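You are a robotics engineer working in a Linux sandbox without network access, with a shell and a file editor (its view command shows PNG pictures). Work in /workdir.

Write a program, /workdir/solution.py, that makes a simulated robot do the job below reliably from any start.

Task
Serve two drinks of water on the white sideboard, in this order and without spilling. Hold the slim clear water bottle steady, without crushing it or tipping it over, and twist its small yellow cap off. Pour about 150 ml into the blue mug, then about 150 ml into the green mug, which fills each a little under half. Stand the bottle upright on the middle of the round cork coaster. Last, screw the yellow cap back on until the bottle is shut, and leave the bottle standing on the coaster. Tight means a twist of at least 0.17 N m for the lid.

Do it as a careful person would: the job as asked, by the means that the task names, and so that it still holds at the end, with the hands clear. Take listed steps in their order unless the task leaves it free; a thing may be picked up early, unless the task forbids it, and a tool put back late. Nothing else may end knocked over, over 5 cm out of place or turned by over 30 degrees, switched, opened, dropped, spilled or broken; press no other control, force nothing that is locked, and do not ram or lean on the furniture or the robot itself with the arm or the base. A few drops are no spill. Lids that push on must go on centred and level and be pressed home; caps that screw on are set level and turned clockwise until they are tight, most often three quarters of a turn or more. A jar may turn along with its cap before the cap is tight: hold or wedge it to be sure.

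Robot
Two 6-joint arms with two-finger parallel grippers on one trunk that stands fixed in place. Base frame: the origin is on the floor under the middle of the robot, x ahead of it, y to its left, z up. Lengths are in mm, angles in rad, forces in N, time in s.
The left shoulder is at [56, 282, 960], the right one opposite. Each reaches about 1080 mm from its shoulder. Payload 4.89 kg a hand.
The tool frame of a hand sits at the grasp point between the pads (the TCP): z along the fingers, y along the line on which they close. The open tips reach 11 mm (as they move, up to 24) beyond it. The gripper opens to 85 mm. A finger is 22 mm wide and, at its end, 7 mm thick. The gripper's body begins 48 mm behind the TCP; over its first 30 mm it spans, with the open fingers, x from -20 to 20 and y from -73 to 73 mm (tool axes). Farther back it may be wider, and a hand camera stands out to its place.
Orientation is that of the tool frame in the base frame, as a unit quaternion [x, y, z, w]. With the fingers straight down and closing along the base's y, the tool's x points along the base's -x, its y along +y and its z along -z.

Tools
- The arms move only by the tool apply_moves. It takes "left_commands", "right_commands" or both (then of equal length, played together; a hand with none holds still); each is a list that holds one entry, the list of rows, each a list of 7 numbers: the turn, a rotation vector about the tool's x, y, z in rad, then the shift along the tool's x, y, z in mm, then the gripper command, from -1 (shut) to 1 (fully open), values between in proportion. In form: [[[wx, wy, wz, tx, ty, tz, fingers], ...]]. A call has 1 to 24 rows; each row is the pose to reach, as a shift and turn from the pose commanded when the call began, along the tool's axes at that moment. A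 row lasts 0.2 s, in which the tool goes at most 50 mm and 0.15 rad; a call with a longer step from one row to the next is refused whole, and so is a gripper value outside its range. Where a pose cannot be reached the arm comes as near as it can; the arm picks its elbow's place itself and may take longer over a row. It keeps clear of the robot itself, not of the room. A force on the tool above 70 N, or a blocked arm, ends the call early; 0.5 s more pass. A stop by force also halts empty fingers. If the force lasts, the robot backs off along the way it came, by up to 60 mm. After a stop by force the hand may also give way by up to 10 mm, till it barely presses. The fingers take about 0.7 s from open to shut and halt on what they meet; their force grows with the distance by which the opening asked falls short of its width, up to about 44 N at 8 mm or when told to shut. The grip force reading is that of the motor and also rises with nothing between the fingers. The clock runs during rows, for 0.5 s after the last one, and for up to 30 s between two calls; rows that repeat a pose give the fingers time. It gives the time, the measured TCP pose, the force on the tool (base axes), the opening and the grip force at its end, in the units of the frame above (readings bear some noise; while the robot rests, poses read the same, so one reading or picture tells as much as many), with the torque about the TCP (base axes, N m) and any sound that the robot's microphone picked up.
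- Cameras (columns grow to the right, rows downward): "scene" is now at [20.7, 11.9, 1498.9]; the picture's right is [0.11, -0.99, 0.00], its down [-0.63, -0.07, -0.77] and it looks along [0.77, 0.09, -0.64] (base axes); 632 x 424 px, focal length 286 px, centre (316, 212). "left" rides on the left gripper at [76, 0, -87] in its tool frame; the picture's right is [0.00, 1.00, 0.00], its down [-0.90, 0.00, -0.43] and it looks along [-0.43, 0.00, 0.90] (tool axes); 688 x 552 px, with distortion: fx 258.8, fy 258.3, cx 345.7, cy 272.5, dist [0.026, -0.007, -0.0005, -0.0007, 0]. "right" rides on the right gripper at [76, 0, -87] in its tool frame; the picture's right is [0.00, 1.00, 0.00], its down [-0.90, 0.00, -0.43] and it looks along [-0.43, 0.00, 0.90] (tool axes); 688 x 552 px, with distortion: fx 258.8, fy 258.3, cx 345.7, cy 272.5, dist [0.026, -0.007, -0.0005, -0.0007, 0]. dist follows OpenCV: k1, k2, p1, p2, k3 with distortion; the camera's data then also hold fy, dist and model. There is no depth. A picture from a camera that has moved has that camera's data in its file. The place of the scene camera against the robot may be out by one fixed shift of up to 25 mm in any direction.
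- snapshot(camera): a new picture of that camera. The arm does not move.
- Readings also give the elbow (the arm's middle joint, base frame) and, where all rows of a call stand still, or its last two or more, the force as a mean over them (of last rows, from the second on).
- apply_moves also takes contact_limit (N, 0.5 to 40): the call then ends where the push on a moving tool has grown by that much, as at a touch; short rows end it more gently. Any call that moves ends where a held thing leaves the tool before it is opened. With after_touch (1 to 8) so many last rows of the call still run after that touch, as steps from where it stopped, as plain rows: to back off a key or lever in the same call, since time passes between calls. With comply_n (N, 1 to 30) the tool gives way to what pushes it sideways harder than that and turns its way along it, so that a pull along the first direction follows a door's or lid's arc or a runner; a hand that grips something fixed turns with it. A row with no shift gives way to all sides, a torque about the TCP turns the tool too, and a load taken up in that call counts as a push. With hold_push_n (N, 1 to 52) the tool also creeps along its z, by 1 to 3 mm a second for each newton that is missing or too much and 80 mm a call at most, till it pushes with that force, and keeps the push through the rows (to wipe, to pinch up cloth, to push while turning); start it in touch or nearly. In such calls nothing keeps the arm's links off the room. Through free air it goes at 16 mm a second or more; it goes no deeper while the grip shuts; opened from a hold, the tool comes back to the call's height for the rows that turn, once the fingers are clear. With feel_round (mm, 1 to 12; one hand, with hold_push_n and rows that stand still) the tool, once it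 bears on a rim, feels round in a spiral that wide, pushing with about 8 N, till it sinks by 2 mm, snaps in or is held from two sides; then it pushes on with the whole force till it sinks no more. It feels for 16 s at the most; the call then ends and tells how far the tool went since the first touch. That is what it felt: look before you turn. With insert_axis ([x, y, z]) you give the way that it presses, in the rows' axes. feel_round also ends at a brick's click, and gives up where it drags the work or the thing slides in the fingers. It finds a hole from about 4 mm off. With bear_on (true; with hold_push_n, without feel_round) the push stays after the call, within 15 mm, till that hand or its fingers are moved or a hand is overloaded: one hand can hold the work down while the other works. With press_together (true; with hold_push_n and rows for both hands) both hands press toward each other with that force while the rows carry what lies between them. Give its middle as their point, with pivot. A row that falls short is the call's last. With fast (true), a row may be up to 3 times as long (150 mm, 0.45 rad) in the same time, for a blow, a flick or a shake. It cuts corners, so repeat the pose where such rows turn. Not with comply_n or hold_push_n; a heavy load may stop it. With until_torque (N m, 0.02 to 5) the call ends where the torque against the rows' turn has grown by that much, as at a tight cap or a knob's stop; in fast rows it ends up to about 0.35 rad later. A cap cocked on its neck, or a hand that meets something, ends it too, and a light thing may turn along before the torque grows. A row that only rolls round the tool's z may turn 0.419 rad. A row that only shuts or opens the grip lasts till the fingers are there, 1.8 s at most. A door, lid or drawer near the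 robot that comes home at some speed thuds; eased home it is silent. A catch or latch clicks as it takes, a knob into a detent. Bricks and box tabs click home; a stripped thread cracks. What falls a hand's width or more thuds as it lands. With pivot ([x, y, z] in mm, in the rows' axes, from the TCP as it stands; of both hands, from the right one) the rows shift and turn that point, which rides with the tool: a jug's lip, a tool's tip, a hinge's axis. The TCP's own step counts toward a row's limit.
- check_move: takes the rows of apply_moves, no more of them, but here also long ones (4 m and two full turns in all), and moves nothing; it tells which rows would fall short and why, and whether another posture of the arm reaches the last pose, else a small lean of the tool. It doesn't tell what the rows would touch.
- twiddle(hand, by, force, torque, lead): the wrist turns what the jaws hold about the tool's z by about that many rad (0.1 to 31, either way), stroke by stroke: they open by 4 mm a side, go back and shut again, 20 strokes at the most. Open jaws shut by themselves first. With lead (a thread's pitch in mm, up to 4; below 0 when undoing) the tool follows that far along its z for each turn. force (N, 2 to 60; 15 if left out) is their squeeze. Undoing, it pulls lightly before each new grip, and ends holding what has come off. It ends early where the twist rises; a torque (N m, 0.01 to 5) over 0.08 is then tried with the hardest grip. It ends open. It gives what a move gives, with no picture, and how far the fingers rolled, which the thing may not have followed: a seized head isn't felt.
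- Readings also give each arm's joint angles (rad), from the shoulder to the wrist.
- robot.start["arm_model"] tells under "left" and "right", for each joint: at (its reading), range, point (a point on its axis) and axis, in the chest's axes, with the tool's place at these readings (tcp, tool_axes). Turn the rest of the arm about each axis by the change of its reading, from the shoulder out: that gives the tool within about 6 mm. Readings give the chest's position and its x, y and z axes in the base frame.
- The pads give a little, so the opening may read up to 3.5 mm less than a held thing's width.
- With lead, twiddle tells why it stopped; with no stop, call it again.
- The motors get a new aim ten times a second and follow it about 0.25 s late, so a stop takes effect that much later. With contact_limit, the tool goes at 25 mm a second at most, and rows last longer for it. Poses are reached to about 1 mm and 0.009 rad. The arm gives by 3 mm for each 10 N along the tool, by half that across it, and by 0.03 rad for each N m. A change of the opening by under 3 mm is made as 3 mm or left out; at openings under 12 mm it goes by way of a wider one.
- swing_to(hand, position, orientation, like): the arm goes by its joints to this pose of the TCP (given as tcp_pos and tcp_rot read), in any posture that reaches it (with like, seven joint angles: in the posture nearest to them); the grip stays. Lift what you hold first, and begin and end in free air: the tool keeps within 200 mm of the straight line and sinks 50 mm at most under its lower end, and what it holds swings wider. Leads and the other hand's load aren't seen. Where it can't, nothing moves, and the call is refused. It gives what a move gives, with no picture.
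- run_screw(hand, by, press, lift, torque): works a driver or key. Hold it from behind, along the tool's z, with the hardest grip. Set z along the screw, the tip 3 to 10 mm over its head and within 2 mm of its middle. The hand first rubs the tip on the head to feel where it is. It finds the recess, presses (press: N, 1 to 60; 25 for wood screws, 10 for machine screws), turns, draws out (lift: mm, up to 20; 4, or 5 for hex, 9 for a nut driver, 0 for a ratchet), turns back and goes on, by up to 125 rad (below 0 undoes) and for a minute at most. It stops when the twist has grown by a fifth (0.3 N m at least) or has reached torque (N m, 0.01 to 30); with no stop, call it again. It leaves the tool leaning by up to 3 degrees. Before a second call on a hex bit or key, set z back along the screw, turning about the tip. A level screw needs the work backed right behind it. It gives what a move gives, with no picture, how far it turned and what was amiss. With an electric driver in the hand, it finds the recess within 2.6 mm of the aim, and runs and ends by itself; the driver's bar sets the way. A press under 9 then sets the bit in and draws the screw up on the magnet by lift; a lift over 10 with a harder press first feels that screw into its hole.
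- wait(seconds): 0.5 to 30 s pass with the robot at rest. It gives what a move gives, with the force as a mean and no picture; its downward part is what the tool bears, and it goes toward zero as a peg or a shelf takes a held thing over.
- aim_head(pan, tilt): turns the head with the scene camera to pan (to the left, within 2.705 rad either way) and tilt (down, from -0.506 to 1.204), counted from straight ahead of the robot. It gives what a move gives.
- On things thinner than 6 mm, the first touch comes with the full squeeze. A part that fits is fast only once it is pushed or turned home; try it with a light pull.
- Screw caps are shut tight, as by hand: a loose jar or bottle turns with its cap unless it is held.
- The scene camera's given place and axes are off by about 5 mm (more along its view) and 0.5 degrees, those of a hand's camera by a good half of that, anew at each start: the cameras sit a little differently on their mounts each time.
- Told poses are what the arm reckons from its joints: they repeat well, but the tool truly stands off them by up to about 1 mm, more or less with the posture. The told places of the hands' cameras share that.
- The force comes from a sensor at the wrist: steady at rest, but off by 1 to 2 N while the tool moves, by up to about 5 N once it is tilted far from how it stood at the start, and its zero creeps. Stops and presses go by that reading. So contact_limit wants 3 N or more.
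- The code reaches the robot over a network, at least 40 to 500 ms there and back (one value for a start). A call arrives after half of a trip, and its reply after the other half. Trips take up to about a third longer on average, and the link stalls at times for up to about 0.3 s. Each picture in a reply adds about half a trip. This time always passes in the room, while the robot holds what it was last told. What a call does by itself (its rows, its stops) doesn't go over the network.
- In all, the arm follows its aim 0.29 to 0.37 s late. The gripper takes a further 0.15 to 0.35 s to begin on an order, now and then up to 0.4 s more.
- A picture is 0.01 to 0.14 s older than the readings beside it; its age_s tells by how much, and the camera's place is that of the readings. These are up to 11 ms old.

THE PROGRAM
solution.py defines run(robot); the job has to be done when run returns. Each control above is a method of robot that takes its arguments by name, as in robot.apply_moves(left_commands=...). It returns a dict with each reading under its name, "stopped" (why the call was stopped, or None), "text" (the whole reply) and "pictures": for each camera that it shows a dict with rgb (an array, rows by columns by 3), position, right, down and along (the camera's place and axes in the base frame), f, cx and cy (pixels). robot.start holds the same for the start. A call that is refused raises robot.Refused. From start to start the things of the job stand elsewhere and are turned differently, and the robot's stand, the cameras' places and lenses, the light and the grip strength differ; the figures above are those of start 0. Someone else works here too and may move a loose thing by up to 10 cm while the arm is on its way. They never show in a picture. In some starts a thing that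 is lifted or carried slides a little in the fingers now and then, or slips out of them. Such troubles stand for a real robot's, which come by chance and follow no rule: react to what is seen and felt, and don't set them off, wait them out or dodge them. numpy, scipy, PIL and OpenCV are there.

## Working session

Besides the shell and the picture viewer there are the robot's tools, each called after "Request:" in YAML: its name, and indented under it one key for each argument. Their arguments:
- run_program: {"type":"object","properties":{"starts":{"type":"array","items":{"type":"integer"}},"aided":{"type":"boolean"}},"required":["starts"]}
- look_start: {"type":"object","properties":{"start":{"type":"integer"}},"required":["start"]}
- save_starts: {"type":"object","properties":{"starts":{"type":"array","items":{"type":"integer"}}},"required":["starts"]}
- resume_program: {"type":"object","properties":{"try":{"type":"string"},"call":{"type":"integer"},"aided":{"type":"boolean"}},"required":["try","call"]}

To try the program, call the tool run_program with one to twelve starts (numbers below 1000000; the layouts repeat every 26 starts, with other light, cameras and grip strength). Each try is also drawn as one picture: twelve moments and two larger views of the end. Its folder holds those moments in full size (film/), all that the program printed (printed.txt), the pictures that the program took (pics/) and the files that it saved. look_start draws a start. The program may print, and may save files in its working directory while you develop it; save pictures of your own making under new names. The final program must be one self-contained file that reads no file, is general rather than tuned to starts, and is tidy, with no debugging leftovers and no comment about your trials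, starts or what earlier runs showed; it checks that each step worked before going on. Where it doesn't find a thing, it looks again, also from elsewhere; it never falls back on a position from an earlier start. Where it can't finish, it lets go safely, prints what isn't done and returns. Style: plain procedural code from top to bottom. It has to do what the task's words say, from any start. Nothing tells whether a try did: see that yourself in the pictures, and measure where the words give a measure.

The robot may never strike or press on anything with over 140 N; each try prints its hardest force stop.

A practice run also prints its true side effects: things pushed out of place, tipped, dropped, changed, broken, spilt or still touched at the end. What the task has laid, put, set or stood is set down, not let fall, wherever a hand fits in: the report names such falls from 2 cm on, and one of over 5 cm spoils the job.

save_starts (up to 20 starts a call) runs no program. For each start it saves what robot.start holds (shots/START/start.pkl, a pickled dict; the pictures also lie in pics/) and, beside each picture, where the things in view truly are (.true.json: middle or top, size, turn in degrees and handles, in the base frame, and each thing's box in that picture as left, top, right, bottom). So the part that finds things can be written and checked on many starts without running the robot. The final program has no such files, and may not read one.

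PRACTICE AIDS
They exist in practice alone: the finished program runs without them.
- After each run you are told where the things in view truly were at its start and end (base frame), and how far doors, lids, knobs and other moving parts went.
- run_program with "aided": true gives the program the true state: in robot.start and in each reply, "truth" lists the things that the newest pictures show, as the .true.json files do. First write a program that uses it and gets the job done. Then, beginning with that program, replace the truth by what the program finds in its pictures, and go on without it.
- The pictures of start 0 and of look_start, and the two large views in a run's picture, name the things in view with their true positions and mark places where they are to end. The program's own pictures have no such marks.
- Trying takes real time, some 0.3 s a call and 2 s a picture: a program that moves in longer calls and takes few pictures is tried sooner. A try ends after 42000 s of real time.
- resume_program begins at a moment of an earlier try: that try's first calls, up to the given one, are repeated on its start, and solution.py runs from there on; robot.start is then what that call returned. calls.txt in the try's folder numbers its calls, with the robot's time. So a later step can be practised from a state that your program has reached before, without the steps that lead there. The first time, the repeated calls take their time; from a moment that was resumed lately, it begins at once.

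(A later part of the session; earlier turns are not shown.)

Request:
resume_program:
  try: "036_start1016"
  call: 132

```text
start 1016: the program ran to its end; ended at 299 s after 9 calls; force stops 0; side effects: water broken; water is still touched; picture: runs/038_start1016/film.png
truly, at the start (base frame, mm): still water bottle middle [903.0, 265.0, 931.0], turned -147.0 degrees; mug middle [1020.0, 174.0, 872.0], turned -68.0 degrees; mug middle [771.0, -20.0, 872.0], turned -31.0 degrees; coaster middle [839.0, -270.0, 827.0], turned -100.0 degrees
truly, at the end (base frame, mm): still water bottle middle [911.0, 277.0, 931.0], turned -144.0 degrees; mug middle [1020.0, 174.0, 872.0], turned -68.0 degrees; mug middle [771.0, -20.0, 872.0], turned -31.0 degrees; coaster middle [839.0, -270.0, 827.0], turned -100.0 degrees; spray bottle trigger middle [1011.0, 53.0, 1049.0], turned to -0.0 degrees (shut 0.0, open 20.0); spray bottle middle [1011.0, 17.0, 959.0], turned -89.0 degrees
truly, parts that move: top sideboard drawer slides from 0 (shut) to 338 (open) mm: 0 at the start, 0 to 0 on the way, 0 at the end; spray bottle trigger turns from 0 (shut) to 20 (open) degrees: -0 at the start, -0 to -0 on the way, -0 at the end
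start 284.6 85.3 0.1 [3.1, 1.0, -4.5]  
66x3 286.5 66.3 0.0 [3.5, 0.8, -4.2]  
wait 287.9 66.3 0.1 [3.6, 1.1, -4.4]  
57x3 289.9 61.2 0.0 [3.4, 1.1, -4.4] stopped in row 3 (left hand): the held thing left  
57x1 291.0 57.5 1.9 [3.8, 1.3, -4.3]  
wait 292.5 57.5 1.9 [3.6, 1.3, -4.4]  
54x3 294.7 59.2 2.2 [3.6, 0.8, -4.6] stopped in row 3 (left hand): the held thing left  crack
54x1 295.8 55.1 2.2 [3.7, 1.3, -4.6]  
wait 297.2 55.1 1.7 [3.6, 1.1, -4.7]  
wait 298.9 55.1 2.2 [3.5, 1.2, -5.0]
```

```bash
cd /workdir && cat > /tmp/head.py <<'E'
import numpy as np
def run(robot):
    r=robot.start
    hand=min(('left','right'),key=lambda h:r[h+'_tcp_pos'][2])
    st={'t':r['t'],'crack':False}
    def show(tag,r):
        print(f"{tag}{'!' if r['stopped'] else ''}({r['t']-st['t']:.1f}):{r[hand+'_finger_gap']}/{r[hand+'_grip_force']}{' '+r['heard'] if r.get('heard') else ''}",end=' ')
        st['t']=r['t']; st['crack']|='crack' in (r.get('heard') or '')
    def rows(os,dz=0):
        r=robot.apply_moves(**{hand+'_commands':[[[0,0,0,0,0,dz*(i%2-.5),round(o/42.5-1,6)] for i,o in enumerate(os)]]}); show(f'{os[-1]}',r); return r
    def fing(o,n=3): return rows([o]*n)
    def wait(s=0.7):
        r=robot.wait(seconds=s); show('w',r); return r
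E
cat /tmp/head.py - > solution.py <<'E'
    for k in range(10):
        for o in (66,63,60,57,54):
            fing(o)
        wait()
        fing(75); wait(0.5+0.03*k); print()
        if st['crack']: break
E
```

```text
(no output)
```

Request:
resume_program:
  try: "036_start1016"
  call: 132

```text
start 1016: the program ran to its end; ended at 312 s after 16 calls; force stops 0; side effects: water broken; picture: runs/039_start1016/film.png
truly, at the start (base frame, mm): still water bottle middle [903.0, 265.0, 931.0], turned -147.0 degrees; mug middle [1020.0, 174.0, 872.0], turned -68.0 degrees; mug middle [771.0, -20.0, 872.0], turned -31.0 degrees; coaster middle [839.0, -270.0, 827.0], turned -100.0 degrees
truly, at the end (base frame, mm): still water bottle middle [911.0, 277.0, 931.0], turned -144.0 degrees; mug middle [1020.0, 174.0, 872.0], turned -68.0 degrees; mug middle [771.0, -20.0, 872.0], turned -31.0 degrees; coaster middle [839.0, -270.0, 827.0], turned -100.0 degrees; spray bottle trigger middle [1011.0, 53.0, 1049.0], turned to -0.0 degrees (shut 0.0, open 20.0); spray bottle middle [1011.0, 17.0, 959.0], turned -89.0 degrees
truly, parts that move: spray bottle trigger turns from 0 (shut) to 20 (open) degrees: -0 at the start, -0 to -0 on the way, -0 at the end
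66(1.9):66.3/0.0 63(1.5):63.2/0.0 60(1.6):59.2/4.6 57(1.7):58.1/6.7 54(1.9):56.1/12.8 w(1.5):56.1/13.4 75(2.1):74.8/0.1 w(1.2):74.8/0.1 
66(1.9):66.0/0.1 63(1.5):62.9/0.0 60(1.5):60.5/1.2 57!(2.1):59.5/0.0 54!(1.9):55.8/0.1 crack w(1.4):54.1/3.9 75(2.1):74.8/0.1 w(1.2):74.8/0.2
```

```bash
cd /workdir && cat /tmp/head.py - > solution.py <<'E'
    for k in range(14):
        fing(66)
        fing(60 if k<5 else 57)
        for _ in range(5): wait(0.5)
        fing(75); wait(0.5+0.03*k); print()
        if st['crack']: break
E
```

```text
(no output)
```

Request:
resume_program:
  try: "036_start1016"
  call: 132

```text
start 1016: the program ran to its end; ended at 472 s after 126 calls; force stops 0; side effects: none; picture: runs/040_start1016/film.png
truly, at the start (base frame, mm): still water bottle middle [903.0, 265.0, 931.0], turned -147.0 degrees; mug middle [1020.0, 174.0, 872.0], turned -68.0 degrees; mug middle [771.0, -20.0, 872.0], turned -31.0 degrees; coaster middle [839.0, -270.0, 827.0], turned -100.0 degrees
truly, at the end (base frame, mm): still water bottle middle [910.0, 277.0, 931.0], turned -144.0 degrees; mug middle [1020.0, 174.0, 872.0], turned -68.0 degrees; mug middle [771.0, -20.0, 872.0], turned -31.0 degrees; coaster middle [839.0, -270.0, 827.0], turned -100.0 degrees; spray bottle trigger middle [1011.0, 53.0, 1049.0], turned to -0.0 degrees (shut 0.0, open 20.0); spray bottle middle [1011.0, 17.0, 959.0], turned -89.0 degrees
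truly, parts that move: spray bottle trigger turns from 0 (shut) to 20 (open) degrees: -0 at the start, -0 to -0 on the way, -0 at the end
66(1.9):66.3/0.0 60(1.9):60.9/1.7 w(1.3):60.9/1.5 w(1.2):60.9/1.0 w(1.2):60.9/1.5 w(1.2):60.9/0.7 w(1.2):60.9/1.2 75(1.9):75.5/0.1 w(1.2):75.5/0.0 
66(1.8):66.6/0.1 60(1.9):60.9/1.0 w(1.2):60.9/0.7 w(1.2):60.9/0.6 w(1.2):60.9/1.6 w(1.2):60.9/0.7 w(1.2):60.9/1.2 75(1.9):74.8/0.1 w(1.2):74.8/0.0 
66(1.9):66.0/0.0 60(2.0):60.5/1.9 w(1.2):60.5/2.0 w(1.3):60.5/2.1 w(1.1):60.5/1.4 w(1.3):60.5/1.5 w(1.3):60.5/2.4 75(2.1):75.1/0.0 w(1.4):75.1/0.0 
66(1.9):66.3/0.1 60(1.9):60.9/1.3 w(1.2):60.9/1.2 w(1.2):60.9/1.1 w(1.3):60.9/1.0 w(1.2):60.9/0.5 w(1.2):60.9/1.3 75(1.9):75.5/0.0 w(1.4):75.5/0.1 
66(1.9):66.6/0.0 60(1.9):60.9/0.8 w(1.2):60.9/0.5 w(1.2):60.9/0.5 w(1.2):60.9/0.9 w(1.3):60.9/0.6 w(1.2):60.9/1.1 75(2.0):74.8/0.0 w(1.3):74.8/0.0 
66(2.0):66.0/0.1 57(2.2):58.5/6.3 w(1.2):58.5/5.6 w(1.2):58.5/5.6 w(1.3):58.5/5.7 w(1.3):58.5/5.9 w(1.2):58.5/5.8 75(1.9):75.1/0.0 w(1.4):75.1/0.0 
66(1.9):66.3/0.0 57!(2.3):58.8/0.0 w(1.2):58.8/0.1 w(1.2):58.8/0.1 w(1.2):58.8/0.1 w(1.2):58.8/0.1 w(1.2):58.8/0.1 75(2.0):75.5/0.0 w(1.5):75.5/0.0 
66(1.9):66.6/0.1 57(1.9):58.1/1.0 w(1.2):58.1/0.5 w(1.3):58.1/0.8 w(1.1):58.1/0.5 w(1.3):58.1/0.5 w(1.2):58.1/0.6 75(1.9):74.8/0.0 w(1.4):74.8/0.0 
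66(1.9):66.0/0.0 57(2.0):57.1/1.0 w(1.2):57.1/1.6 w(1.2):57.1/1.1 w(1.3):57.1/1.4 w(1.2):57.1/1.7 w(1.2):57.1/1.5 75(2.1):75.1/0.1 w(1.5):75.1/0.0 
66(1.9):66.3/0.0 57(1.7):57.5/0.9 w(1.2):57.5/0.8 w(1.3):57.5/1.1 w(1.2):57.5/1.2 w(1.2):57.5/1.1 w(1.3):57.5/0.7 75(1.9):75.5/0.0 w(1.5):75.5/0.2 
66(1.9):66.3/0.0 57(2.0):57.5/1.0 w(1.2):57.5/0.3 w(1.2):57.5/0.9 w(1.2):57.5/1.3 w(1.3):57.5/0.2 w(1.2):57.5/0.3 75(1.9):75.5/0.0 w(1.7):75.5/0.1 
66(1.9):65.6/0.1 57(1.7):57.1/1.8 w(1.2):57.1/1.0 w(1.2):57.1/1.9 w(1.3):57.1/1.3 w(1.2):57.1/1.8 w(1.2):57.1/1.9 75(2.0):75.1/0.0 w(1.5):75.1/0.1 
66(1.7):66.0/0.0 57(1.9):57.5/1.0 w(1.4):57.5/1.3 w(1.2):57.5/1.3 w(1.2):57.5/1.1 w(1.3):57.5/1.1 w(1.2):57.5/1.1 75(1.9):75.5/0.0 w(1.6):75.5/0.1 
66(2.0):66.3/0.1 57(1.9):57.5/1.1 w(1.3):57.5/0.6 w(1.2):57.5/1.1 w(1.2):57.5/0.6 w(1.2):57.5/0.3 w(1.3):57.5/1.0 75(1.9):75.5/0.1 w(1.6):75.5/0.0
```

```bash
cd /workdir && cat /tmp/head.py - > solution.py <<'E'
    for target in (61,60,59,58,57):
      for n in (1,2,3,4):
        robot.apply_moves(**{hand+'_commands':[[[0,0,0,0,0,0,round(66/42.5-1,6)]]*2]})
        rows([66]+[target]*n,0.6); wait(0.5); print('|',end=' ')
        if st['crack']: break
      print()
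E
```

```text
(no output)
```

Request:
resume_program:
  try: "036_start1016"
  call: 132

```text
start 1016: the program ran to its end; ended at 382 s after 60 calls; force stops 0; side effects: water is still touched; picture: runs/041_start1016/film.png
truly, at the start (base frame, mm): still water bottle middle [903.0, 265.0, 931.0], turned -147.0 degrees; mug middle [1020.0, 174.0, 872.0], turned -68.0 degrees; mug middle [771.0, -20.0, 872.0], turned -31.0 degrees; coaster middle [839.0, -270.0, 827.0], turned -100.0 degrees
truly, at the end (base frame, mm): still water bottle middle [910.0, 277.0, 931.0], turned -144.0 degrees; mug middle [1020.0, 174.0, 872.0], turned -68.0 degrees; mug middle [771.0, -20.0, 872.0], turned -31.0 degrees; coaster middle [839.0, -270.0, 827.0], turned -100.0 degrees; spray bottle trigger middle [1011.0, 53.0, 1049.0], turned to -0.0 degrees (shut 0.0, open 20.0); spray bottle middle [1011.0, 17.0, 959.0], turned -89.0 degrees
truly, parts that move: spray bottle trigger turns from 0 (shut) to 20 (open) degrees: -0 at the start, -0 to -0 on the way, -0 at the end
61(3.2):61.2/0.2 w(1.2):61.2/0.3 | 61(3.5):61.5/0.0 w(1.2):61.5/0.0 | 61(3.6):61.5/0.1 w(1.3):61.5/0.1 | 61(4.0):61.5/0.0 w(1.2):61.5/0.1 | 
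60(3.4):60.9/1.4 w(1.2):60.9/0.8 | 60(3.5):60.5/1.7 w(1.2):60.5/2.3 | 60(3.8):60.9/0.8 w(1.3):60.9/0.9 | 60(4.0):60.9/0.6 w(1.2):60.9/0.5 | 
59(3.6):59.5/3.7 w(1.2):59.5/3.0 | 59(3.7):59.2/4.6 w(1.2):59.2/4.4 | 59(3.6):59.5/2.6 w(1.2):59.8/3.5 | 59(4.1):59.5/3.0 w(1.2):59.5/2.6 | 
58(3.4):58.8/5.5 w(1.2):58.8/5.5 | 58(3.4):58.8/4.3 w(1.2):58.8/5.0 | 58(3.7):58.5/5.8 w(1.2):58.5/6.4 | 58(4.0):58.8/4.9 w(1.2):58.8/5.2 | 
57(3.3):55.8/31.2 w(1.3):58.8/0.1 | 57(3.4):57.1/2.2 w(1.2):57.1/2.7 | 57(4.1):56.4/3.9 w(1.2):56.4/4.1 | 57(3.9):56.4/4.5 w(1.2):56.4/4.7 |
```

```bash
cd /workdir && cat >> /tmp/head.py <<'E'
    other='right' if hand=='left' else 'left'
    def both(os):
        st['s']=-st.get('s',-1)
        r=robot.apply_moves(**{hand+'_commands':[[[0,0,0,0,0,0,round(o/42.5-1,6)] for o in os]],other+'_commands':[[[0,0,0,0,0,-st['s']*8*(i+1),1] for i,o in enumerate(os)]]}); show(f'{os[-1]}',r); return r
E
cat /tmp/head.py - > solution.py <<'E'
    for target in (59,58,57):
      for n in (1,2,3,4,5):
        robot.apply_moves(**{hand+'_commands':[[[0,0,0,0,0,0,round(66/42.5-1,6)]]*2]})
        both([target]*n); wait(0.5); print('|',end=' ')
        if st['crack']: break
      print()
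E
```

```text
(no output)
```

Request:
resume_program:
  try: "036_start1016"
  call: 132

```text
start 1016: the program ran to its end; ended at 355 s after 45 calls; force stops 0; side effects: water is still touched; picture: runs/042_start1016/film.png
truly, at the start (base frame, mm): still water bottle middle [903.0, 265.0, 931.0], turned -147.0 degrees; mug middle [1020.0, 174.0, 872.0], turned -68.0 degrees; mug middle [771.0, -20.0, 872.0], turned -31.0 degrees; coaster middle [839.0, -270.0, 827.0], turned -100.0 degrees
truly, at the end (base frame, mm): still water bottle middle [910.0, 277.0, 931.0], turned -144.0 degrees; mug middle [1020.0, 174.0, 872.0], turned -68.0 degrees; mug middle [771.0, -20.0, 872.0], turned -31.0 degrees; coaster middle [839.0, -270.0, 827.0], turned -100.0 degrees; spray bottle trigger middle [1011.0, 53.0, 1049.0], turned to -0.0 degrees (shut 0.0, open 20.0); spray bottle middle [1011.0, 17.0, 959.0], turned -89.0 degrees
truly, parts that move: spray bottle trigger turns from 0 (shut) to 20 (open) degrees: -0 at the start, -0 to -0 on the way, -0 at the end
59!(3.6):59.5/0.0 w(1.3):59.5/0.7 | 59(3.7):59.8/0.9 w(1.3):59.8/0.9 | 59(3.2):59.2/1.5 w(1.2):59.2/1.1 | 59(3.5):59.5/0.9 w(1.2):59.5/0.9 | 59(3.4):59.5/0.8 w(1.2):59.5/0.7 | 
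58(3.5):58.1/4.1 w(1.2):58.1/4.4 | 58(3.1):58.5/2.5 w(1.2):58.5/3.0 | 58(3.0):58.1/4.4 w(1.2):58.1/4.4 | 58(3.5):58.5/2.7 w(1.2):58.5/2.7 | 58(3.7):58.1/4.6 w(1.2):58.1/3.6 | 
57(3.5):58.1/4.6 w(1.3):58.1/4.0 | 57(3.7):58.1/3.9 w(1.3):58.1/4.5 | 57(3.2):58.1/3.4 w(1.3):58.1/4.1 | 57(3.4):58.1/4.0 w(1.2):58.1/3.4 | 57(3.6):58.1/4.2 w(1.2):58.1/3.7 |
```

```bash
cd /workdir && cat /tmp/head.py - > solution.py <<'E'
    for target in (57,54):
      for rep in range(3):
        for n in (1,2,3,4):
            r=robot.apply_moves(**{hand+'_commands':[[[0,0,0,0,0,0,round(66/42.5-1,6)]]*2]}); st['t']=r['t']
            rows([66]+[target]*n,0.6); wait(0.5); print('|',end=' ')
            if st['crack']: return
        print()
E
```

```text
(no output)
```

Request:
resume_program:
  try: "034_start266"
  call: 44

```text
start 266: the program ran to its end; ended at 178 s after 72 calls; force stops 0; side effects: water is still touched; picture: runs/043_start266/film.png
truly, at the start (base frame, mm): still water bottle middle [966.0, 192.0, 920.0], turned 92.0 degrees; mug middle [1045.0, 42.0, 861.0], turned -31.0 degrees; mug middle [768.0, -333.0, 861.0], turned -11.0 degrees; coaster middle [891.0, -117.0, 817.0], turned 82.0 degrees
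truly, at the end (base frame, mm): still water bottle middle [715.0, 30.0, 921.0], turned 74.0 degrees; mug middle [1045.0, 42.0, 861.0], turned -31.0 degrees; mug middle [768.0, -333.0, 861.0], turned -11.0 degrees; coaster middle [891.0, -117.0, 817.0], turned 82.0 degrees; lid middle [715.0, 30.0, 1024.0], turned 74.0 degrees; spray bottle middle [983.0, -140.0, 949.0], turned -95.0 degrees; spray bottle trigger middle [986.0, -103.0, 1039.0], turned to -0.0 degrees (shut 0.0, open 20.0); lid middle [982.0, -272.0, 921.0], turned -90.0 degrees; tea tin middle [982.0, -272.0, 870.0], turned -90.0 degrees
truly, parts that move: spray bottle trigger turns from 0 (shut) to 20 (open) degrees: -0 at the start, -0 to -0 on the way, -0 at the end
57(1.3):58.9/5.5 w(1.1):58.9/4.7 | 57!(2.4):58.9/5.1 w(1.1):58.9/5.0 | 57(1.7):58.9/4.9 w(1.2):58.9/5.1 | 57(2.1):58.3/6.4 w(1.0):58.3/5.8 | 
57(1.5):58.9/5.4 w(1.1):58.9/4.8 | 57!(2.6):59.5/0.1 w(1.0):58.3/5.3 | 57(1.9):58.9/5.6 w(1.1):58.9/5.1 | 57!(2.6):60.1/6.4 w(1.1):58.3/5.9 | 
57(1.5):58.9/5.0 w(1.1):58.9/4.5 | 57(1.7):58.3/5.9 w(1.1):58.3/5.7 | 57(1.9):58.9/5.5 w(1.0):58.9/5.6 | 57!(2.6):61.7/1.5 w(1.1):58.9/5.3 | 
54(2.1):56.7/12.4 w(1.1):56.7/12.1 | 54(2.5):56.4/12.6 w(1.1):56.4/12.9 | 54(2.5):57.4/11.3 w(1.1):57.4/10.7 | 54(2.1):56.7/10.9 w(1.3):56.7/11.0 | 
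54(1.5):56.7/11.1 w(1.1):56.7/11.1 | 54(1.7):56.7/11.5 w(1.1):56.7/11.2 | 54(1.9):56.7/10.9 w(1.0):56.7/11.7 | 54(2.1):56.7/11.8 w(1.1):56.7/11.6 | 
54(1.8):56.7/11.5 w(1.0):56.7/11.8 | 54(1.7):56.7/11.4 w(1.1):56.7/11.4 | 54(1.9):56.7/11.7 w(1.1):56.7/11.3 | 54(2.1):56.7/11.5 w(1.1):56.7/11.6 |
```

```bash
cd /workdir && cat /tmp/head.py - > solution.py <<'E'
    for rep in range(20):
        r=robot.apply_moves(**{hand+'_commands':[[[0,0,0,0,0,0,round(66/42.5-1,6)]]*2]}); st['t']=r['t']
        fing(54); wait(0.5); print('|',end=' ')
        if st['crack']: return
E
```

```text
(no output)
```

Request:
resume_program:
  try: "036_start1016"
  call: 132

```text
start 1016: the program ran to its end; ended at 396 s after 60 calls; force stops 0; side effects: water is still touched; picture: runs/044_start1016/film.png
truly, at the start (base frame, mm): still water bottle middle [903.0, 265.0, 931.0], turned -147.0 degrees; mug middle [1020.0, 174.0, 872.0], turned -68.0 degrees; mug middle [771.0, -20.0, 872.0], turned -31.0 degrees; coaster middle [839.0, -270.0, 827.0], turned -100.0 degrees
truly, at the end (base frame, mm): still water bottle middle [916.0, 276.0, 931.0], turned -144.0 degrees; mug middle [1020.0, 174.0, 872.0], turned -68.0 degrees; mug middle [771.0, -20.0, 872.0], turned -31.0 degrees; coaster middle [839.0, -270.0, 827.0], turned -100.0 degrees; spray bottle trigger middle [1011.0, 53.0, 1049.0], turned to -0.0 degrees (shut 0.0, open 20.0); spray bottle middle [1011.0, 17.0, 959.0], turned -89.0 degrees
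truly, parts that move: spray bottle trigger turns from 0 (shut) to 20 (open) degrees: -0 at the start, -0 to -0 on the way, -0 at the end
54(2.1):56.4/13.3 w(1.2):56.4/13.1 | 54(2.8):56.4/11.6 w(1.2):56.4/11.6 | 54(2.8):56.1/12.7 w(1.2):56.1/12.5 | 54(2.6):56.1/12.5 w(1.2):56.1/12.8 | 54(3.1):56.1/12.4 w(1.2):56.1/12.6 | 54(2.6):56.1/12.3 w(1.2):56.1/12.9 | 54(2.8):56.1/12.4 w(1.2):56.1/12.7 | 54(2.7):56.1/12.9 w(1.2):56.1/13.3 | 54(2.9):56.1/13.0 w(1.2):56.1/13.0 | 54(2.7):56.1/13.0 w(1.1):56.1/13.4 | 54(2.7):56.1/13.2 w(1.2):56.1/12.9 | 54(2.6):56.1/12.8 w(1.3):56.1/13.2 | 54(2.6):56.1/12.6 w(1.2):56.1/13.2 | 54(2.6):56.1/13.0 w(1.2):56.1/12.7 | 54(2.6):56.1/12.8 w(1.2):56.1/12.7 | 54(2.7):56.1/12.7 w(1.2):56.1/13.1 | 54(2.8):56.1/13.2 w(1.3):56.1/12.5 | 54(2.6):56.1/13.3 w(1.2):56.1/13.2 | 54(2.6):56.1/13.3 w(1.2):56.1/13.1 | 54(2.6):56.1/12.8 w(1.2):56.1/12.9 |
```

```bash
cd /workdir; cat /tmp/head.py - > solution.py <<'E'
    for o in (55,55,55,54,54,54,53,53,55,52,55,51,55,50,55,49,55,48,55,47,46,45):
        r=robot.apply_moves(**{hand+'_commands':[[[0,0,0,0,0,0,round(68/42.5-1,6)]]*2]}); st['t']=r['t']
        fing(o); print('|',end=' ')
        if st['crack']: return
E
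```

```text
(no output)
```

Request:
resume_program:
  try: "034_start269"
  call: 21

```text
start 269: the program ran to its end; ended at 123 s after 44 calls; force stops 0; side effects: water is still touched; picture: runs/045_start269/film.png
truly, at the start (base frame, mm): still water bottle middle [731.0, 211.0, 917.0], turned 161.0 degrees; mug middle [962.0, -19.0, 858.0], turned 5.0 degrees; mug middle [807.0, -91.0, 858.0], turned 9.0 degrees; coaster middle [656.0, -410.0, 814.0], turned -156.0 degrees; lid middle [731.0, 211.0, 1021.0], turned 161.0 degrees
truly, at the end (base frame, mm): still water bottle middle [739.0, 209.0, 918.0], turned 158.0 degrees; mug middle [962.0, -19.0, 858.0], turned 5.0 degrees; mug middle [807.0, -91.0, 858.0], turned 9.0 degrees; coaster middle [656.0, -410.0, 814.0], turned -156.0 degrees; lid middle [739.0, 208.0, 1021.0], turned 158.0 degrees; spray bottle trigger middle [966.0, -115.0, 1036.0], turned to -0.0 degrees (shut 0.0, open 20.0); spray bottle middle [962.0, -151.0, 946.0], turned -96.0 degrees
truly, parts that move: spray bottle trigger turns from 0 (shut) to 20 (open) degrees: -0 at the start, -0 to -0 on the way, -0 at the end
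55(2.4):58.0/18.4 | 55(2.5):58.0/18.8 | 55(2.4):58.0/18.5 | 54(2.0):57.7/21.7 | 54(2.6):57.7/22.6 | 54(2.0):57.2/23.3 | 53(2.6):57.2/25.7 | 53(2.5):57.2/23.5 | 55(2.0):58.0/19.5 | 52(3.3):56.7/27.7 | 55(2.2):58.0/19.6 | 51(2.5):55.9/36.0 | 55(2.7):58.0/18.6 | 50(2.5):55.9/37.8 | 55(2.2):58.0/19.6 | 49(2.5):55.9/39.6 | 55(2.7):58.0/18.4 | 48(1.8):56.4/33.7 | 55(2.7):58.0/18.6 | 47(1.8):55.9/36.9 | 46(2.0):55.9/37.8 | 45(2.0):55.6/40.7 |
```

Request:
resume_program:
  try: "034_start266"
  call: 21

```text
start 266: the program ran to its end; ended at 118 s after 44 calls; force stops 0; side effects: water is still touched; picture: runs/046_start266/film.png
truly, at the start (base frame, mm): still water bottle middle [966.0, 192.0, 920.0], turned 92.0 degrees; mug middle [1045.0, 42.0, 861.0], turned -31.0 degrees; mug middle [768.0, -333.0, 861.0], turned -11.0 degrees; coaster middle [891.0, -117.0, 817.0], turned 82.0 degrees
truly, at the end (base frame, mm): still water bottle middle [976.0, 189.0, 921.0], turned 91.0 degrees; mug middle [1045.0, 42.0, 861.0], turned -31.0 degrees; mug middle [768.0, -333.0, 861.0], turned -11.0 degrees; coaster middle [891.0, -117.0, 817.0], turned 82.0 degrees; lid middle [976.0, 189.0, 1024.0], turned 91.0 degrees; spray bottle trigger middle [986.0, -103.0, 1039.0], turned to -0.0 degrees (shut 0.0, open 20.0); spray bottle middle [983.0, -140.0, 949.0], turned -95.0 degrees
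truly, parts that move: spray bottle trigger turns from 0 (shut) to 20 (open) degrees: -0 at the start, -0 to -0 on the way, -0 at the end
55(2.3):57.4/9.8 | 55(1.7):57.7/9.0 | 55(2.5):57.4/9.9 | 54(2.3):56.7/11.0 | 54(1.7):56.7/10.9 | 54(1.7):56.7/11.4 | 53(2.3):56.4/13.4 | 53(2.4):56.4/14.1 | 55(1.7):57.7/9.1 | 52(2.4):55.5/17.0 | 55(2.6):57.4/9.4 | 51(2.5):55.5/18.7 | 55(2.3):57.4/10.2 | 50(2.5):55.2/22.0 | 55(1.7):57.7/9.1 | 49(2.3):54.9/22.5 | 55(1.7):57.4/9.7 | 48(2.6):54.9/25.1 | 55(2.3):57.7/9.6 | 47(2.3):53.9/35.7 | 46(2.5):53.9/37.0 | 45(1.9):53.9/34.9 |
```

Request:
resume_program:
  try: "036_start1016"
  call: 132

```text
start 1016: the program ran to its end; ended at 326 s after 18 calls; force stops 0; side effects: water broken; water is still touched; picture: runs/047_start1016/film.png
truly, at the start (base frame, mm): still water bottle middle [903.0, 265.0, 931.0], turned -147.0 degrees; mug middle [1020.0, 174.0, 872.0], turned -68.0 degrees; mug middle [771.0, -20.0, 872.0], turned -31.0 degrees; coaster middle [839.0, -270.0, 827.0], turned -100.0 degrees
truly, at the end (base frame, mm): still water bottle middle [912.0, 277.0, 931.0], turned -144.0 degrees; mug middle [1020.0, 174.0, 872.0], turned -68.0 degrees; mug middle [771.0, -20.0, 872.0], turned -31.0 degrees; coaster middle [839.0, -270.0, 827.0], turned -100.0 degrees; spray bottle trigger middle [1011.0, 53.0, 1049.0], turned to -0.0 degrees (shut 0.0, open 20.0); spray bottle middle [1011.0, 17.0, 959.0], turned -89.0 degrees
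truly, parts that move: spray bottle trigger turns from 0 (shut) to 20 (open) degrees: -0 at the start, -0 to -0 on the way, -0 at the end
55(2.8):56.8/11.5 | 55(3.1):57.1/9.8 | 55(3.0):56.8/11.9 | 54(3.1):56.1/10.6 | 54(3.1):56.4/10.0 | 54(3.1):56.1/10.9 | 53(2.1):55.8/13.6 | 53(3.0):55.1/11.2 | 55!(2.3):56.1/1.4 crack |
```

```bash
cd /workdir && cat /tmp/head.py - > solution.py <<'E'
    r=robot.check_move(**{hand+'_commands':[[[0,0,0,0,0,0,1]]]}); print([k for k in r][:12])
    r=robot.snapshot(camera='scene'); print([k for k in r][:12])
    try:
        r=robot.aim_head(pan=0.1,tilt=0.68); print(r['t']); r=robot.aim_head(pan=0.1,tilt=0.68); print(r['t'])
    except Exception as e: print(e)
    for o in (54,54,54,54,54,54,57,57,57,57):
        r=robot.apply_moves(**{hand+'_commands':[[[0,0,0,0,0,-3,1]]*3]}); st['t']=r['t']
        r=robot.apply_moves(**{hand+'_commands':[[[0,0,0,0,0,3,round(o/42.5-1,6)]]]}); show(o,r)
        for k in range(4):
            show('a',robot.aim_head(pan=0.1,tilt=0.68))
        print()
        if st['crack']: return
E
```

```text
(no output)
```

Request:
resume_program:
  try: "036_start1016"
  call: 132

```text
start 1016: the program ran to its end; ended at 371 s after 64 calls; force stops 0; side effects: water is still touched; picture: runs/048_start1016/film.png
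truly, at the start (base frame, mm): still water bottle middle [903.0, 265.0, 931.0], turned -147.0 degrees; mug middle [1020.0, 174.0, 872.0], turned -68.0 degrees; mug middle [771.0, -20.0, 872.0], turned -31.0 degrees; coaster middle [839.0, -270.0, 827.0], turned -100.0 degrees
truly, at the end (base frame, mm): still water bottle middle [910.0, 277.0, 931.0], turned -144.0 degrees; mug middle [1020.0, 174.0, 872.0], turned -68.0 degrees; mug middle [771.0, -20.0, 872.0], turned -31.0 degrees; coaster middle [839.0, -270.0, 827.0], turned -100.0 degrees; spray bottle trigger middle [1011.0, 53.0, 1049.0], turned to -0.0 degrees (shut 0.0, open 20.0); spray bottle middle [1011.0, 17.0, 959.0], turned -89.0 degrees
truly, parts that move: spray bottle trigger turns from 0 (shut) to 20 (open) degrees: -0 at the start, -0 to -0 on the way, -0 at the end
['stopped', 'text', 'every row is in reach', 'pictures']
['stopped', 'text', 'taken', 'pictures']
286.4
287.7
54(2.0):56.4/11.8 a(1.3):56.4/12.8 a(1.2):56.4/12.9 a(1.2):56.4/12.8 a(1.2):56.4/12.9 
54(1.9):55.8/17.0 a(1.2):56.1/13.2 a(1.2):56.1/14.0 a(1.2):56.1/13.3 a(1.3):56.1/13.9 
54(1.8):55.8/8.4 a(1.2):56.1/13.8 a(1.3):56.1/13.6 a(1.2):56.1/13.5 a(1.2):56.1/13.2 
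54(2.1):55.8/10.0 a(1.2):56.4/12.2 a(1.3):56.4/12.1 a(1.2):56.4/12.4 a(1.2):56.4/12.3 
54(1.9):56.1/8.1 a(1.2):56.1/13.9 a(1.2):56.1/14.0 a(1.2):56.1/13.3 a(1.2):56.1/14.0 
54(1.9):55.8/15.8 a(1.2):56.4/12.1 a(1.2):56.4/11.0 a(1.2):56.4/11.4 a(1.2):56.4/11.8 
57(1.9):52.7/19.6 a(1.2):58.5/0.1 a(1.2):58.5/0.1 a(1.3):58.5/0.0 a(1.2):58.5/0.1 
57(1.8):57.5/1.0 a(1.3):57.5/1.1 a(1.3):57.5/0.6 a(1.3):57.5/1.0 a(1.2):57.5/0.9 
57(1.8):57.5/0.7 a(1.2):57.5/1.3 a(1.2):57.5/0.7 a(1.3):57.5/1.1 a(1.2):57.5/1.0 
57(1.9):57.5/1.1 a(1.3):57.5/0.9 a(1.2):57.5/1.2 a(1.2):57.5/0.7 a(1.2):57.5/1.2
```

```bash
cd /workdir && python3 - <<'E'
import json
for run in ('034_start269','032_start252','034_start283','031_start211','034_start285','034_start279','031_start216'):
    L=[json.loads(l) for l in open(f'runs/{run}/log.jsonl')]
    c=[e for e in L if 'call' in e]
    n=[e['n'] for e in c if 'open_bottle' in e['where']][-1]
    e=[e for e in c if e['n']<=n and e['call']!='snapshot'][-1]
    print(run,n,e['r']['left_finger_gap'],e['r']['left_grip_force'],e['r']['left_tcp_pos'])
E
cat /tmp/head.py - > solution.py <<'E'
    show('s',r)
    for rep in range(18):
        robot.apply_moves(**{hand+'_commands':[[[0,0,0,0,0,0,round(70/42.5-1,6)]]*2]})
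        w=0.09*(1 if (rep+3)//6%2==0 else -1)
        robot.apply_moves(**{hand+'_commands':[[[w/2,0,0,0,0,0,round(70/42.5-1,6)],[w,0,0,0,0,0,round(70/42.5-1,6)]]]})
        r=robot.apply_moves(**{hand+'_commands':[[[0,0,0,0,0,0,round(66/42.5-1,6)]]*2]}); st['t']=r['t']
        fing(54); wait(0.5); print('|',end=' ')
        if st['crack']: return
E
```

```text
034_start269 63 58.8 13.5 [697.0, 40.8, 923.7]
032_start252 66 56.3 14.3 [656.8, 89.1, 923.9]
034_start283 65 58.9 12.8 [685.3, 47.1, 934.1]
031_start211 64 58.4 8.1 [675.3, 73.6, 929.9]
034_start285 63 58.9 10.7 [799.0, -145.7, 923.7]
034_start279 64 58.8 9.9 [703.7, 28.6, 934.7]
031_start216 61 58.5 8.1 [804.8, -180.9, 930.3]
```

Request:
resume_program:
  try: "034_start269"
  call: 63

```text
start 269: the program ran to its end; ended at 285 s after 90 calls; force stops 0; side effects: water is still touched; picture: runs/049_start269/film.png
truly, at the start (base frame, mm): still water bottle middle [731.0, 211.0, 917.0], turned 161.0 degrees; mug middle [962.0, -19.0, 858.0], turned 5.0 degrees; mug middle [807.0, -91.0, 858.0], turned 9.0 degrees; coaster middle [656.0, -410.0, 814.0], turned -156.0 degrees; lid middle [731.0, 211.0, 1021.0], turned 161.0 degrees
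truly, at the end (base frame, mm): still water bottle middle [703.0, 38.0, 918.0], turned 145.0 degrees; mug middle [962.0, -19.0, 858.0], turned 5.0 degrees; mug middle [807.0, -91.0, 858.0], turned 9.0 degrees; coaster middle [656.0, -410.0, 814.0], turned -156.0 degrees; lid middle [820.0, -230.0, 817.0], turned 73.0 degrees; spray bottle middle [962.0, -151.0, 946.0], turned -96.0 degrees; spray bottle trigger middle [966.0, -115.0, 1036.0], turned to -0.0 degrees (shut 0.0, open 20.0); lid middle [959.0, -262.0, 918.0], turned -91.0 degrees; tea tin middle [959.0, -262.0, 867.0], turned -91.0 degrees
truly, parts that move: spray bottle trigger turns from 0 (shut) to 20 (open) degrees: -0 at the start, -0 to -0 on the way, -0 at the end; top sideboard drawer slides from 0 (shut) to 338 (open) mm: 0 at the start, 0 to 0 on the way, 0 at the end
s(0.0):58.8/13.8 54(2.6):57.2/21.3 w(1.1):57.2/21.6 | 54(2.6):56.4/17.4 w(1.1):56.4/17.2 | 54(2.6):56.7/17.4 w(1.1):56.7/17.1 | 54(2.6):56.7/17.7 w(1.1):56.7/17.9 | 54(2.4):57.2/18.0 w(1.1):57.2/18.1 | 54(2.5):57.2/21.3 w(1.1):57.2/21.6 | 54(2.4):57.2/21.8 w(1.1):57.2/21.0 | 54(2.5):57.2/18.4 w(1.1):57.2/18.3 | 54(2.7):56.4/17.0 w(1.1):56.4/17.4 | 54(2.2):56.7/19.8 w(1.1):56.7/20.0 | 54(2.0):57.2/22.2 w(1.1):57.2/21.8 | 54(2.6):57.2/21.3 w(1.1):57.2/21.5 | 54(2.5):57.2/18.2 w(1.1):57.2/18.5 | 54(2.7):56.4/17.5 w(1.3):56.4/17.3 | 54(1.8):56.4/17.9 w(1.1):56.4/17.8 | 54(2.5):56.7/15.4 w(1.1):56.7/15.4 | 54(2.0):56.7/19.7 w(1.1):56.7/19.5 | 54(2.7):57.2/21.3 w(1.1):57.2/21.9 |
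```

Request:
resume_program:
  try: "032_start252"
  call: 66

```text
start 252: the program ran to its end; ended at 313 s after 90 calls; force stops 0; side effects: water is still touched; picture: runs/050_start252/film.png
truly, at the start (base frame, mm): still water bottle middle [634.0, 149.0, 918.0], turned -43.0 degrees; mug middle [675.0, -48.0, 859.0], turned -32.0 degrees; mug middle [848.0, 35.0, 859.0], turned 66.0 degrees; coaster middle [760.0, -197.0, 815.0], turned 166.0 degrees; lid middle [634.0, 149.0, 1022.0], turned -43.0 degrees
truly, at the end (base frame, mm): still water bottle middle [663.0, 87.0, 918.0], turned -43.0 degrees; mug middle [675.0, -48.0, 859.0], turned -32.0 degrees; mug middle [848.0, 35.0, 859.0], turned 66.0 degrees; coaster middle [760.0, -197.0, 815.0], turned 166.0 degrees; spray bottle trigger middle [928.0, -81.0, 1037.0], turned to -0.0 degrees (shut 0.0, open 20.0); spray bottle middle [926.0, -118.0, 947.0], turned -93.0 degrees; lid middle [929.0, -246.0, 919.0], turned -88.0 degrees; tea tin middle [929.0, -246.0, 868.0], turned -88.0 degrees; lid middle [702.0, -378.0, 818.0], turned -128.0 degrees
truly, parts that move: spray bottle trigger turns from 0 (shut) to 20 (open) degrees: -0 at the start, -0 to -0 on the way, -0 at the end; top sideboard drawer slides from 0 (shut) to 338 (open) mm: 0 at the start, 0 to 0 on the way, 0 at the end
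s(0.0):56.3/14.6 54(2.3):57.0/17.8 w(1.3):57.0/17.8 | 54(2.7):57.6/18.5 w(1.3):57.6/18.9 | 54(2.8):57.6/19.2 w(1.4):57.6/19.3 | 54(2.9):57.6/18.5 w(1.3):57.6/18.8 | 54(2.1):57.0/18.1 w(1.3):57.0/18.2 | 54(2.1):57.0/14.6 w(1.3):57.0/14.4 | 54(2.5):57.3/17.4 w(1.4):57.3/17.8 | 54(2.5):57.6/18.4 w(1.3):57.6/19.1 | 54(2.5):57.6/18.4 w(1.4):57.6/19.1 | 54(2.3):57.3/20.7 w(1.3):57.3/19.9 | 54(1.9):57.0/18.2 w(1.3):57.0/18.2 | 54(2.5):56.3/15.2 w(1.4):56.3/15.1 | 54(2.8):57.3/15.9 w(1.2):57.3/15.8 | 54(2.6):57.6/18.5 w(1.3):57.6/18.3 | 54(2.5):57.6/19.3 w(1.3):57.6/18.6 | 54(2.1):57.6/16.9 w(1.3):57.6/17.6 | 54(2.6):57.3/15.6 w(1.3):57.3/15.0 | 54(2.5):56.3/14.7 w(1.4):56.3/14.5 |
```

```bash
cd /workdir && cat /tmp/head.py - > solution.py <<'E'
    for o in (54,53,54,52,54,51,54,50,54,49,54,48,54):
        r=robot.apply_moves(**{hand+'_commands':[[[0,0,0,0,0,0,round(66/42.5-1,6)]]*2]}); st['t']=r['t']
        fing(o); print('|',end=' ')
        if st['crack']: return
E
```

```text
(no output)
```

Request:
resume_program:
  try: "034_start269"
  call: 63

```text
start 269: the program ran to its end; ended at 184 s after 20 calls; force stops 0; side effects: water broken; water is still touched; picture: runs/051_start269/film.png
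truly, at the start (base frame, mm): still water bottle middle [731.0, 211.0, 917.0], turned 161.0 degrees; mug middle [962.0, -19.0, 858.0], turned 5.0 degrees; mug middle [807.0, -91.0, 858.0], turned 9.0 degrees; coaster middle [656.0, -410.0, 814.0], turned -156.0 degrees; lid middle [731.0, 211.0, 1021.0], turned 161.0 degrees
truly, at the end (base frame, mm): still water bottle middle [701.0, 39.0, 918.0], turned 146.0 degrees; mug middle [962.0, -19.0, 858.0], turned 5.0 degrees; mug middle [807.0, -91.0, 858.0], turned 9.0 degrees; coaster middle [656.0, -410.0, 814.0], turned -156.0 degrees; lid middle [820.0, -230.0, 817.0], turned 73.0 degrees; spray bottle middle [962.0, -151.0, 946.0], turned -96.0 degrees; spray bottle trigger middle [966.0, -115.0, 1036.0], turned to -0.0 degrees (shut 0.0, open 20.0); lid middle [959.0, -262.0, 918.0], turned -91.0 degrees; tea tin middle [959.0, -262.0, 867.0], turned -91.0 degrees
truly, parts that move: spray bottle trigger turns from 0 (shut) to 20 (open) degrees: -0 at the start, -0 to -0 on the way, -0 at the end
54(2.7):57.2/21.3 | 53(2.6):56.7/22.3 | 54(2.5):57.2/21.8 | 52(2.6):55.6/19.3 | 54(2.9):56.4/15.2 | 51(1.8):54.9/24.3 | 54(2.8):56.4/15.3 | 50(2.6):54.1/22.4 | 54(2.5):55.9/10.9 | 49(2.9):53.3/23.4 crack |
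```

Request:
resume_program:
  try: "032_start252"
  call: 66

```text
start 252: the program ran to its end; ended at 214 s after 26 calls; force stops 0; side effects: water is still touched; picture: runs/052_start252/film.png
truly, at the start (base frame, mm): still water bottle middle [634.0, 149.0, 918.0], turned -43.0 degrees; mug middle [675.0, -48.0, 859.0], turned -32.0 degrees; mug middle [848.0, 35.0, 859.0], turned 66.0 degrees; coaster middle [760.0, -197.0, 815.0], turned 166.0 degrees; lid middle [634.0, 149.0, 1022.0], turned -43.0 degrees
truly, at the end (base frame, mm): still water bottle middle [661.0, 88.0, 918.0], turned -44.0 degrees; mug middle [675.0, -48.0, 859.0], turned -32.0 degrees; mug middle [848.0, 35.0, 859.0], turned 66.0 degrees; coaster middle [760.0, -197.0, 815.0], turned 166.0 degrees; spray bottle trigger middle [928.0, -81.0, 1037.0], turned to -0.0 degrees (shut 0.0, open 20.0); spray bottle middle [926.0, -118.0, 947.0], turned -93.0 degrees; lid middle [929.0, -246.0, 919.0], turned -88.0 degrees; tea tin middle [929.0, -246.0, 868.0], turned -88.0 degrees; lid middle [702.0, -378.0, 818.0], turned -128.0 degrees
truly, parts that move: spray bottle trigger turns from 0 (shut) to 20 (open) degrees: -0 at the start, -0 to -0 on the way, -0 at the end
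54(2.1):56.3/14.7 | 53(2.5):56.3/15.7 | 54(2.5):56.3/14.9 | 52(1.9):55.7/20.5 | 54(1.9):56.3/15.9 | 51(2.5):54.7/20.6 | 54(2.2):56.3/10.9 | 50(2.5):54.4/21.5 | 54(2.6):56.0/12.4 | 49(2.5):53.8/24.8 | 54(2.8):56.0/10.1 | 48(2.9):52.5/21.3 | 54!(2.4):56.3/6.5 |
```

Request:
resume_program:
  try: "036_start1016"
  call: 132

```text
start 1016: the program ran to its end; ended at 306 s after 10 calls; force stops 0; side effects: water broken; water is still touched; picture: runs/053_start1016/film.png
truly, at the start (base frame, mm): still water bottle middle [903.0, 265.0, 931.0], turned -147.0 degrees; mug middle [1020.0, 174.0, 872.0], turned -68.0 degrees; mug middle [771.0, -20.0, 872.0], turned -31.0 degrees; coaster middle [839.0, -270.0, 827.0], turned -100.0 degrees
truly, at the end (base frame, mm): still water bottle middle [911.0, 277.0, 931.0], turned -144.0 degrees; mug middle [1020.0, 174.0, 872.0], turned -68.0 degrees; mug middle [771.0, -20.0, 872.0], turned -31.0 degrees; coaster middle [839.0, -270.0, 827.0], turned -100.0 degrees; spray bottle trigger middle [1011.0, 53.0, 1049.0], turned to -0.0 degrees (shut 0.0, open 20.0); spray bottle middle [1011.0, 17.0, 959.0], turned -89.0 degrees
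truly, parts that move: spray bottle trigger turns from 0 (shut) to 20 (open) degrees: -0 at the start, -0 to -0 on the way, -0 at the end
54(2.1):56.4/13.3 | 53(3.0):55.1/13.8 | 54(2.6):56.1/10.1 | 52(2.7):54.4/13.8 | 54!(2.4):63.6/0.0 crack |
```

```bash
cd /workdir; cat /tmp/head.py - > solution.py <<'E'
    for k in range(12):
        r=robot.apply_moves(**{hand+'_commands':[[[0,0,0,0,0,0,round(66/42.5-1,6)]]*2]}); st['t']=r['t']
        both([57]*7); wait(0.5); print('|',end=' ')
        if st['crack']: return
E
```

```text
(no output)
```

Request:
resume_program:
  try: "036_start1016"
  call: 132

```text
start 1016: the program ran to its end; ended at 348 s after 36 calls; force stops 0; side effects: water is still touched; picture: runs/054_start1016/film.png
truly, at the start (base frame, mm): still water bottle middle [903.0, 265.0, 931.0], turned -147.0 degrees; mug middle [1020.0, 174.0, 872.0], turned -68.0 degrees; mug middle [771.0, -20.0, 872.0], turned -31.0 degrees; coaster middle [839.0, -270.0, 827.0], turned -100.0 degrees
truly, at the end (base frame, mm): still water bottle middle [911.0, 277.0, 931.0], turned -145.0 degrees; mug middle [1020.0, 174.0, 872.0], turned -68.0 degrees; mug middle [771.0, -20.0, 872.0], turned -31.0 degrees; coaster middle [839.0, -270.0, 827.0], turned -100.0 degrees; spray bottle trigger middle [1011.0, 53.0, 1049.0], turned to -0.0 degrees (shut 0.0, open 20.0); spray bottle middle [1011.0, 17.0, 959.0], turned -89.0 degrees
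truly, parts that move: spray bottle trigger turns from 0 (shut) to 20 (open) degrees: -0 at the start, -0 to -0 on the way, -0 at the end
57!(2.4):59.5/8.7 w(1.2):59.5/0.0 | 57!(2.3):57.5/0.1 w(1.2):57.5/1.0 | 57(2.3):57.1/1.1 w(1.3):57.1/2.2 | 57(2.3):57.5/0.9 w(1.2):57.5/1.3 | 57(2.3):58.1/0.5 w(1.3):58.1/1.3 | 57(2.3):57.1/1.2 w(1.2):57.1/2.0 | 57(2.3):57.5/1.1 w(1.2):57.5/1.4 | 57(2.3):58.1/0.9 w(1.2):58.1/0.6 | 57(2.3):57.1/1.2 w(1.2):57.1/1.6 | 57(2.3):57.5/1.0 w(1.3):57.5/1.6 | 57(2.3):58.1/1.2 w(1.3):58.1/1.1 | 57(2.3):57.1/2.0 w(1.2):57.1/1.9 |
```

```bash
cd /workdir && cat /tmp/head.py - > solution.py <<'E'
    for rep in range(24):
        robot.apply_moves(**{hand+'_commands':[[[0,0,0,0,0,0,round(70/42.5-1,6)]]*2]})
        w=0.13*(1 if (rep+2)//4%2==0 else -1)
        robot.apply_moves(**{hand+'_commands':[[[w/2,0,0,0,0,0,round(70/42.5-1,6)],[w,0,0,0,0,0,round(70/42.5-1,6)]]]})
        r=robot.apply_moves(**{hand+'_commands':[[[0,0,0,0,0,0,round(66/42.5-1,6)]]*2]}); st['t']=r['t']
        fing(54); print('|',end=' ')
        if st['crack']: return
E
```

```text
(no output)
```

Request:
resume_program:
  try: "036_start1016"
  call: 132

```text
start 1016: the program ran to its end; ended at 315 s after 16 calls; force stops 0; side effects: water broken; water is still touched; picture: runs/055_start1016/film.png
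truly, at the start (base frame, mm): still water bottle middle [903.0, 265.0, 931.0], turned -147.0 degrees; mug middle [1020.0, 174.0, 872.0], turned -68.0 degrees; mug middle [771.0, -20.0, 872.0], turned -31.0 degrees; coaster middle [839.0, -270.0, 827.0], turned -100.0 degrees
truly, at the end (base frame, mm): still water bottle middle [911.0, 277.0, 931.0], turned -144.0 degrees; mug middle [1020.0, 174.0, 872.0], turned -68.0 degrees; mug middle [771.0, -20.0, 872.0], turned -31.0 degrees; coaster middle [839.0, -270.0, 827.0], turned -100.0 degrees; spray bottle trigger middle [1011.0, 53.0, 1049.0], turned to -0.0 degrees (shut 0.0, open 20.0); spray bottle middle [1011.0, 17.0, 959.0], turned -89.0 degrees
truly, parts that move: spray bottle trigger turns from 0 (shut) to 20 (open) degrees: -0 at the start, -0 to -0 on the way, -0 at the end
54(2.9):56.4/12.1 | 54(3.0):56.4/14.4 | 54(2.8):56.4/11.6 | 54!(2.4):54.7/1.8 crack |
```

```bash
cd /workdir && sed -n 17,30p runs/036_start1016/calls.txt | tr '\n' ';'; cat /tmp/head.py - > solution.py <<'E'
    for o in (60,59,58,57,56,55,54,53,52):
      for k in range(6):
        r=robot.apply_moves(**{hand+'_commands':[[[0,0,0,0,0,-3,1 if k<3 else round(66/42.5-1,6)]]*3]}); t=r['t']
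        r=robot.apply_moves(**{hand+'_commands':[[[0,0,0,0,0,3,round(o/42.5-1,6)]]]})
        q=robot.wait(seconds=1)
        print(f"{o if k==0 else ''} {r['t']-t:.1f}{'!' if r['stopped'] else ' '}{r[hand+'_finger_gap']}/{r[hand+'_grip_force']:.0f}>{q[hand+'_finger_gap']}/{q[hand+'_grip_force']:.0f}",end=' |')
      print()
E
```

```text
17 36.0 s apply_moves;18 36.3 s snapshot;19 39.0 s apply_moves;20 39.2 s snapshot;21 40.9 s apply_moves;22 43.0 s apply_moves;23 44.5 s wait;24 47.0 s apply_moves;25 48.8 s apply_moves;26 50.2 s wait;27 51.9 s apply_moves;28 53.3 s wait;29 53.5 s snapshot;30 54.0 s snapshot;
```

Request:
resume_program:
  try: "036_start1016"
  call: 21

```text
start 1016: the program ran to its end; ended at 316 s after 162 calls; force stops 0; side effects: none; picture: runs/056_start1016/film.png
truly, at the start (base frame, mm): still water bottle middle [903.0, 265.0, 931.0], turned -147.0 degrees; mug middle [1020.0, 174.0, 872.0], turned -68.0 degrees; mug middle [771.0, -20.0, 872.0], turned -31.0 degrees; coaster middle [839.0, -270.0, 827.0], turned -100.0 degrees
truly, at the end (base frame, mm): still water bottle middle [938.0, 260.0, 931.0], turned -138.0 degrees; mug middle [1020.0, 174.0, 872.0], turned -68.0 degrees; mug middle [771.0, -20.0, 872.0], turned -31.0 degrees; coaster middle [839.0, -270.0, 827.0], turned -100.0 degrees; lid middle [938.0, 260.0, 1034.0], turned -138.0 degrees; spray bottle trigger middle [1011.0, 53.0, 1049.0], turned to -0.0 degrees (shut 0.0, open 20.0); spray bottle middle [1011.0, 17.0, 959.0], turned -89.0 degrees
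truly, parts that move: spray bottle trigger turns from 0 (shut) to 20 (open) degrees: -0 at the start, -0 to -0 on the way, -0 at the end
60 1.8 57.1/0>60.9/1 | 1.8 60.9/2>60.9/1 | 1.8 60.9/2>60.9/1 | 2.1!60.5/0>60.9/1 | 1.8 60.5/2>60.5/1 | 1.9 59.2/4>59.2/4 |
59 1.8 63.2/1>62.9/0 | 1.9 59.2/5>59.2/5 | 1.8 59.2/5>59.2/5 | 1.8 59.8/3>59.8/4 | 1.8 59.5/4>59.5/3 | 1.8 59.2/5>59.2/4 |
58 1.8 56.1/0>57.5/26 | 1.9 54.7/0>61.9/0 | 1.8 58.5/0>62.9/2 | 2.1!68.0/0>59.8/2 | 2.1!59.8/8>59.2/6 | 2.1!68.0/0>59.2/4 |
57 1.9 58.1/8>58.1/9 | 1.9 54.7/28>57.5/0 | 2.1 59.5/0>54.7/28 | 1.9 54.7/27>59.8/0 | 1.8 58.8/6>58.8/6 | 1.9 60.9/0>54.7/27 |
56 1.9 54.4/30>58.1/8 | 2.2 58.1/8>57.5/10 | 1.8 54.4/30>58.5/7 | 2.1!58.1/9>57.5/10 | 1.8 57.5/19>57.5/10 | 1.8 54.4/31>57.5/9 |
55 1.9 56.8/12>56.8/12 | 1.8 56.8/8>57.1/11 | 1.8 56.1/17>56.8/12 | 1.8 56.8/14>56.8/13 | 1.8 56.8/13>56.8/12 | 1.8 56.8/13>56.8/12 |
54 1.8 51.7/26>54.4/9 | 1.9 51.7/27>64.3/0 | 1.8 53.0/29>54.7/8 | 1.9 51.3/27>53.7/21 | 1.9 54.4/6>54.4/6 | 1.8 54.4/5>54.4/6 |
53 1.8 50.7/28>53.7/1 | 1.8 51.3/0>54.4/6 | 2.0 53.7/0>53.7/6 | 1.8 50.3/26>53.7/6 | 1.9 52.0/2>52.0/2 | 1.8 53.0/1>53.0/0 |
52 1.8 52.4/1>52.4/1 | 1.8 52.4/1>52.4/0 | 1.8 52.4/0>52.4/1 | 1.8 52.4/0>52.4/0 | 1.8 52.4/0>52.4/0 | 1.8 52.4/0>52.4/0 |
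```

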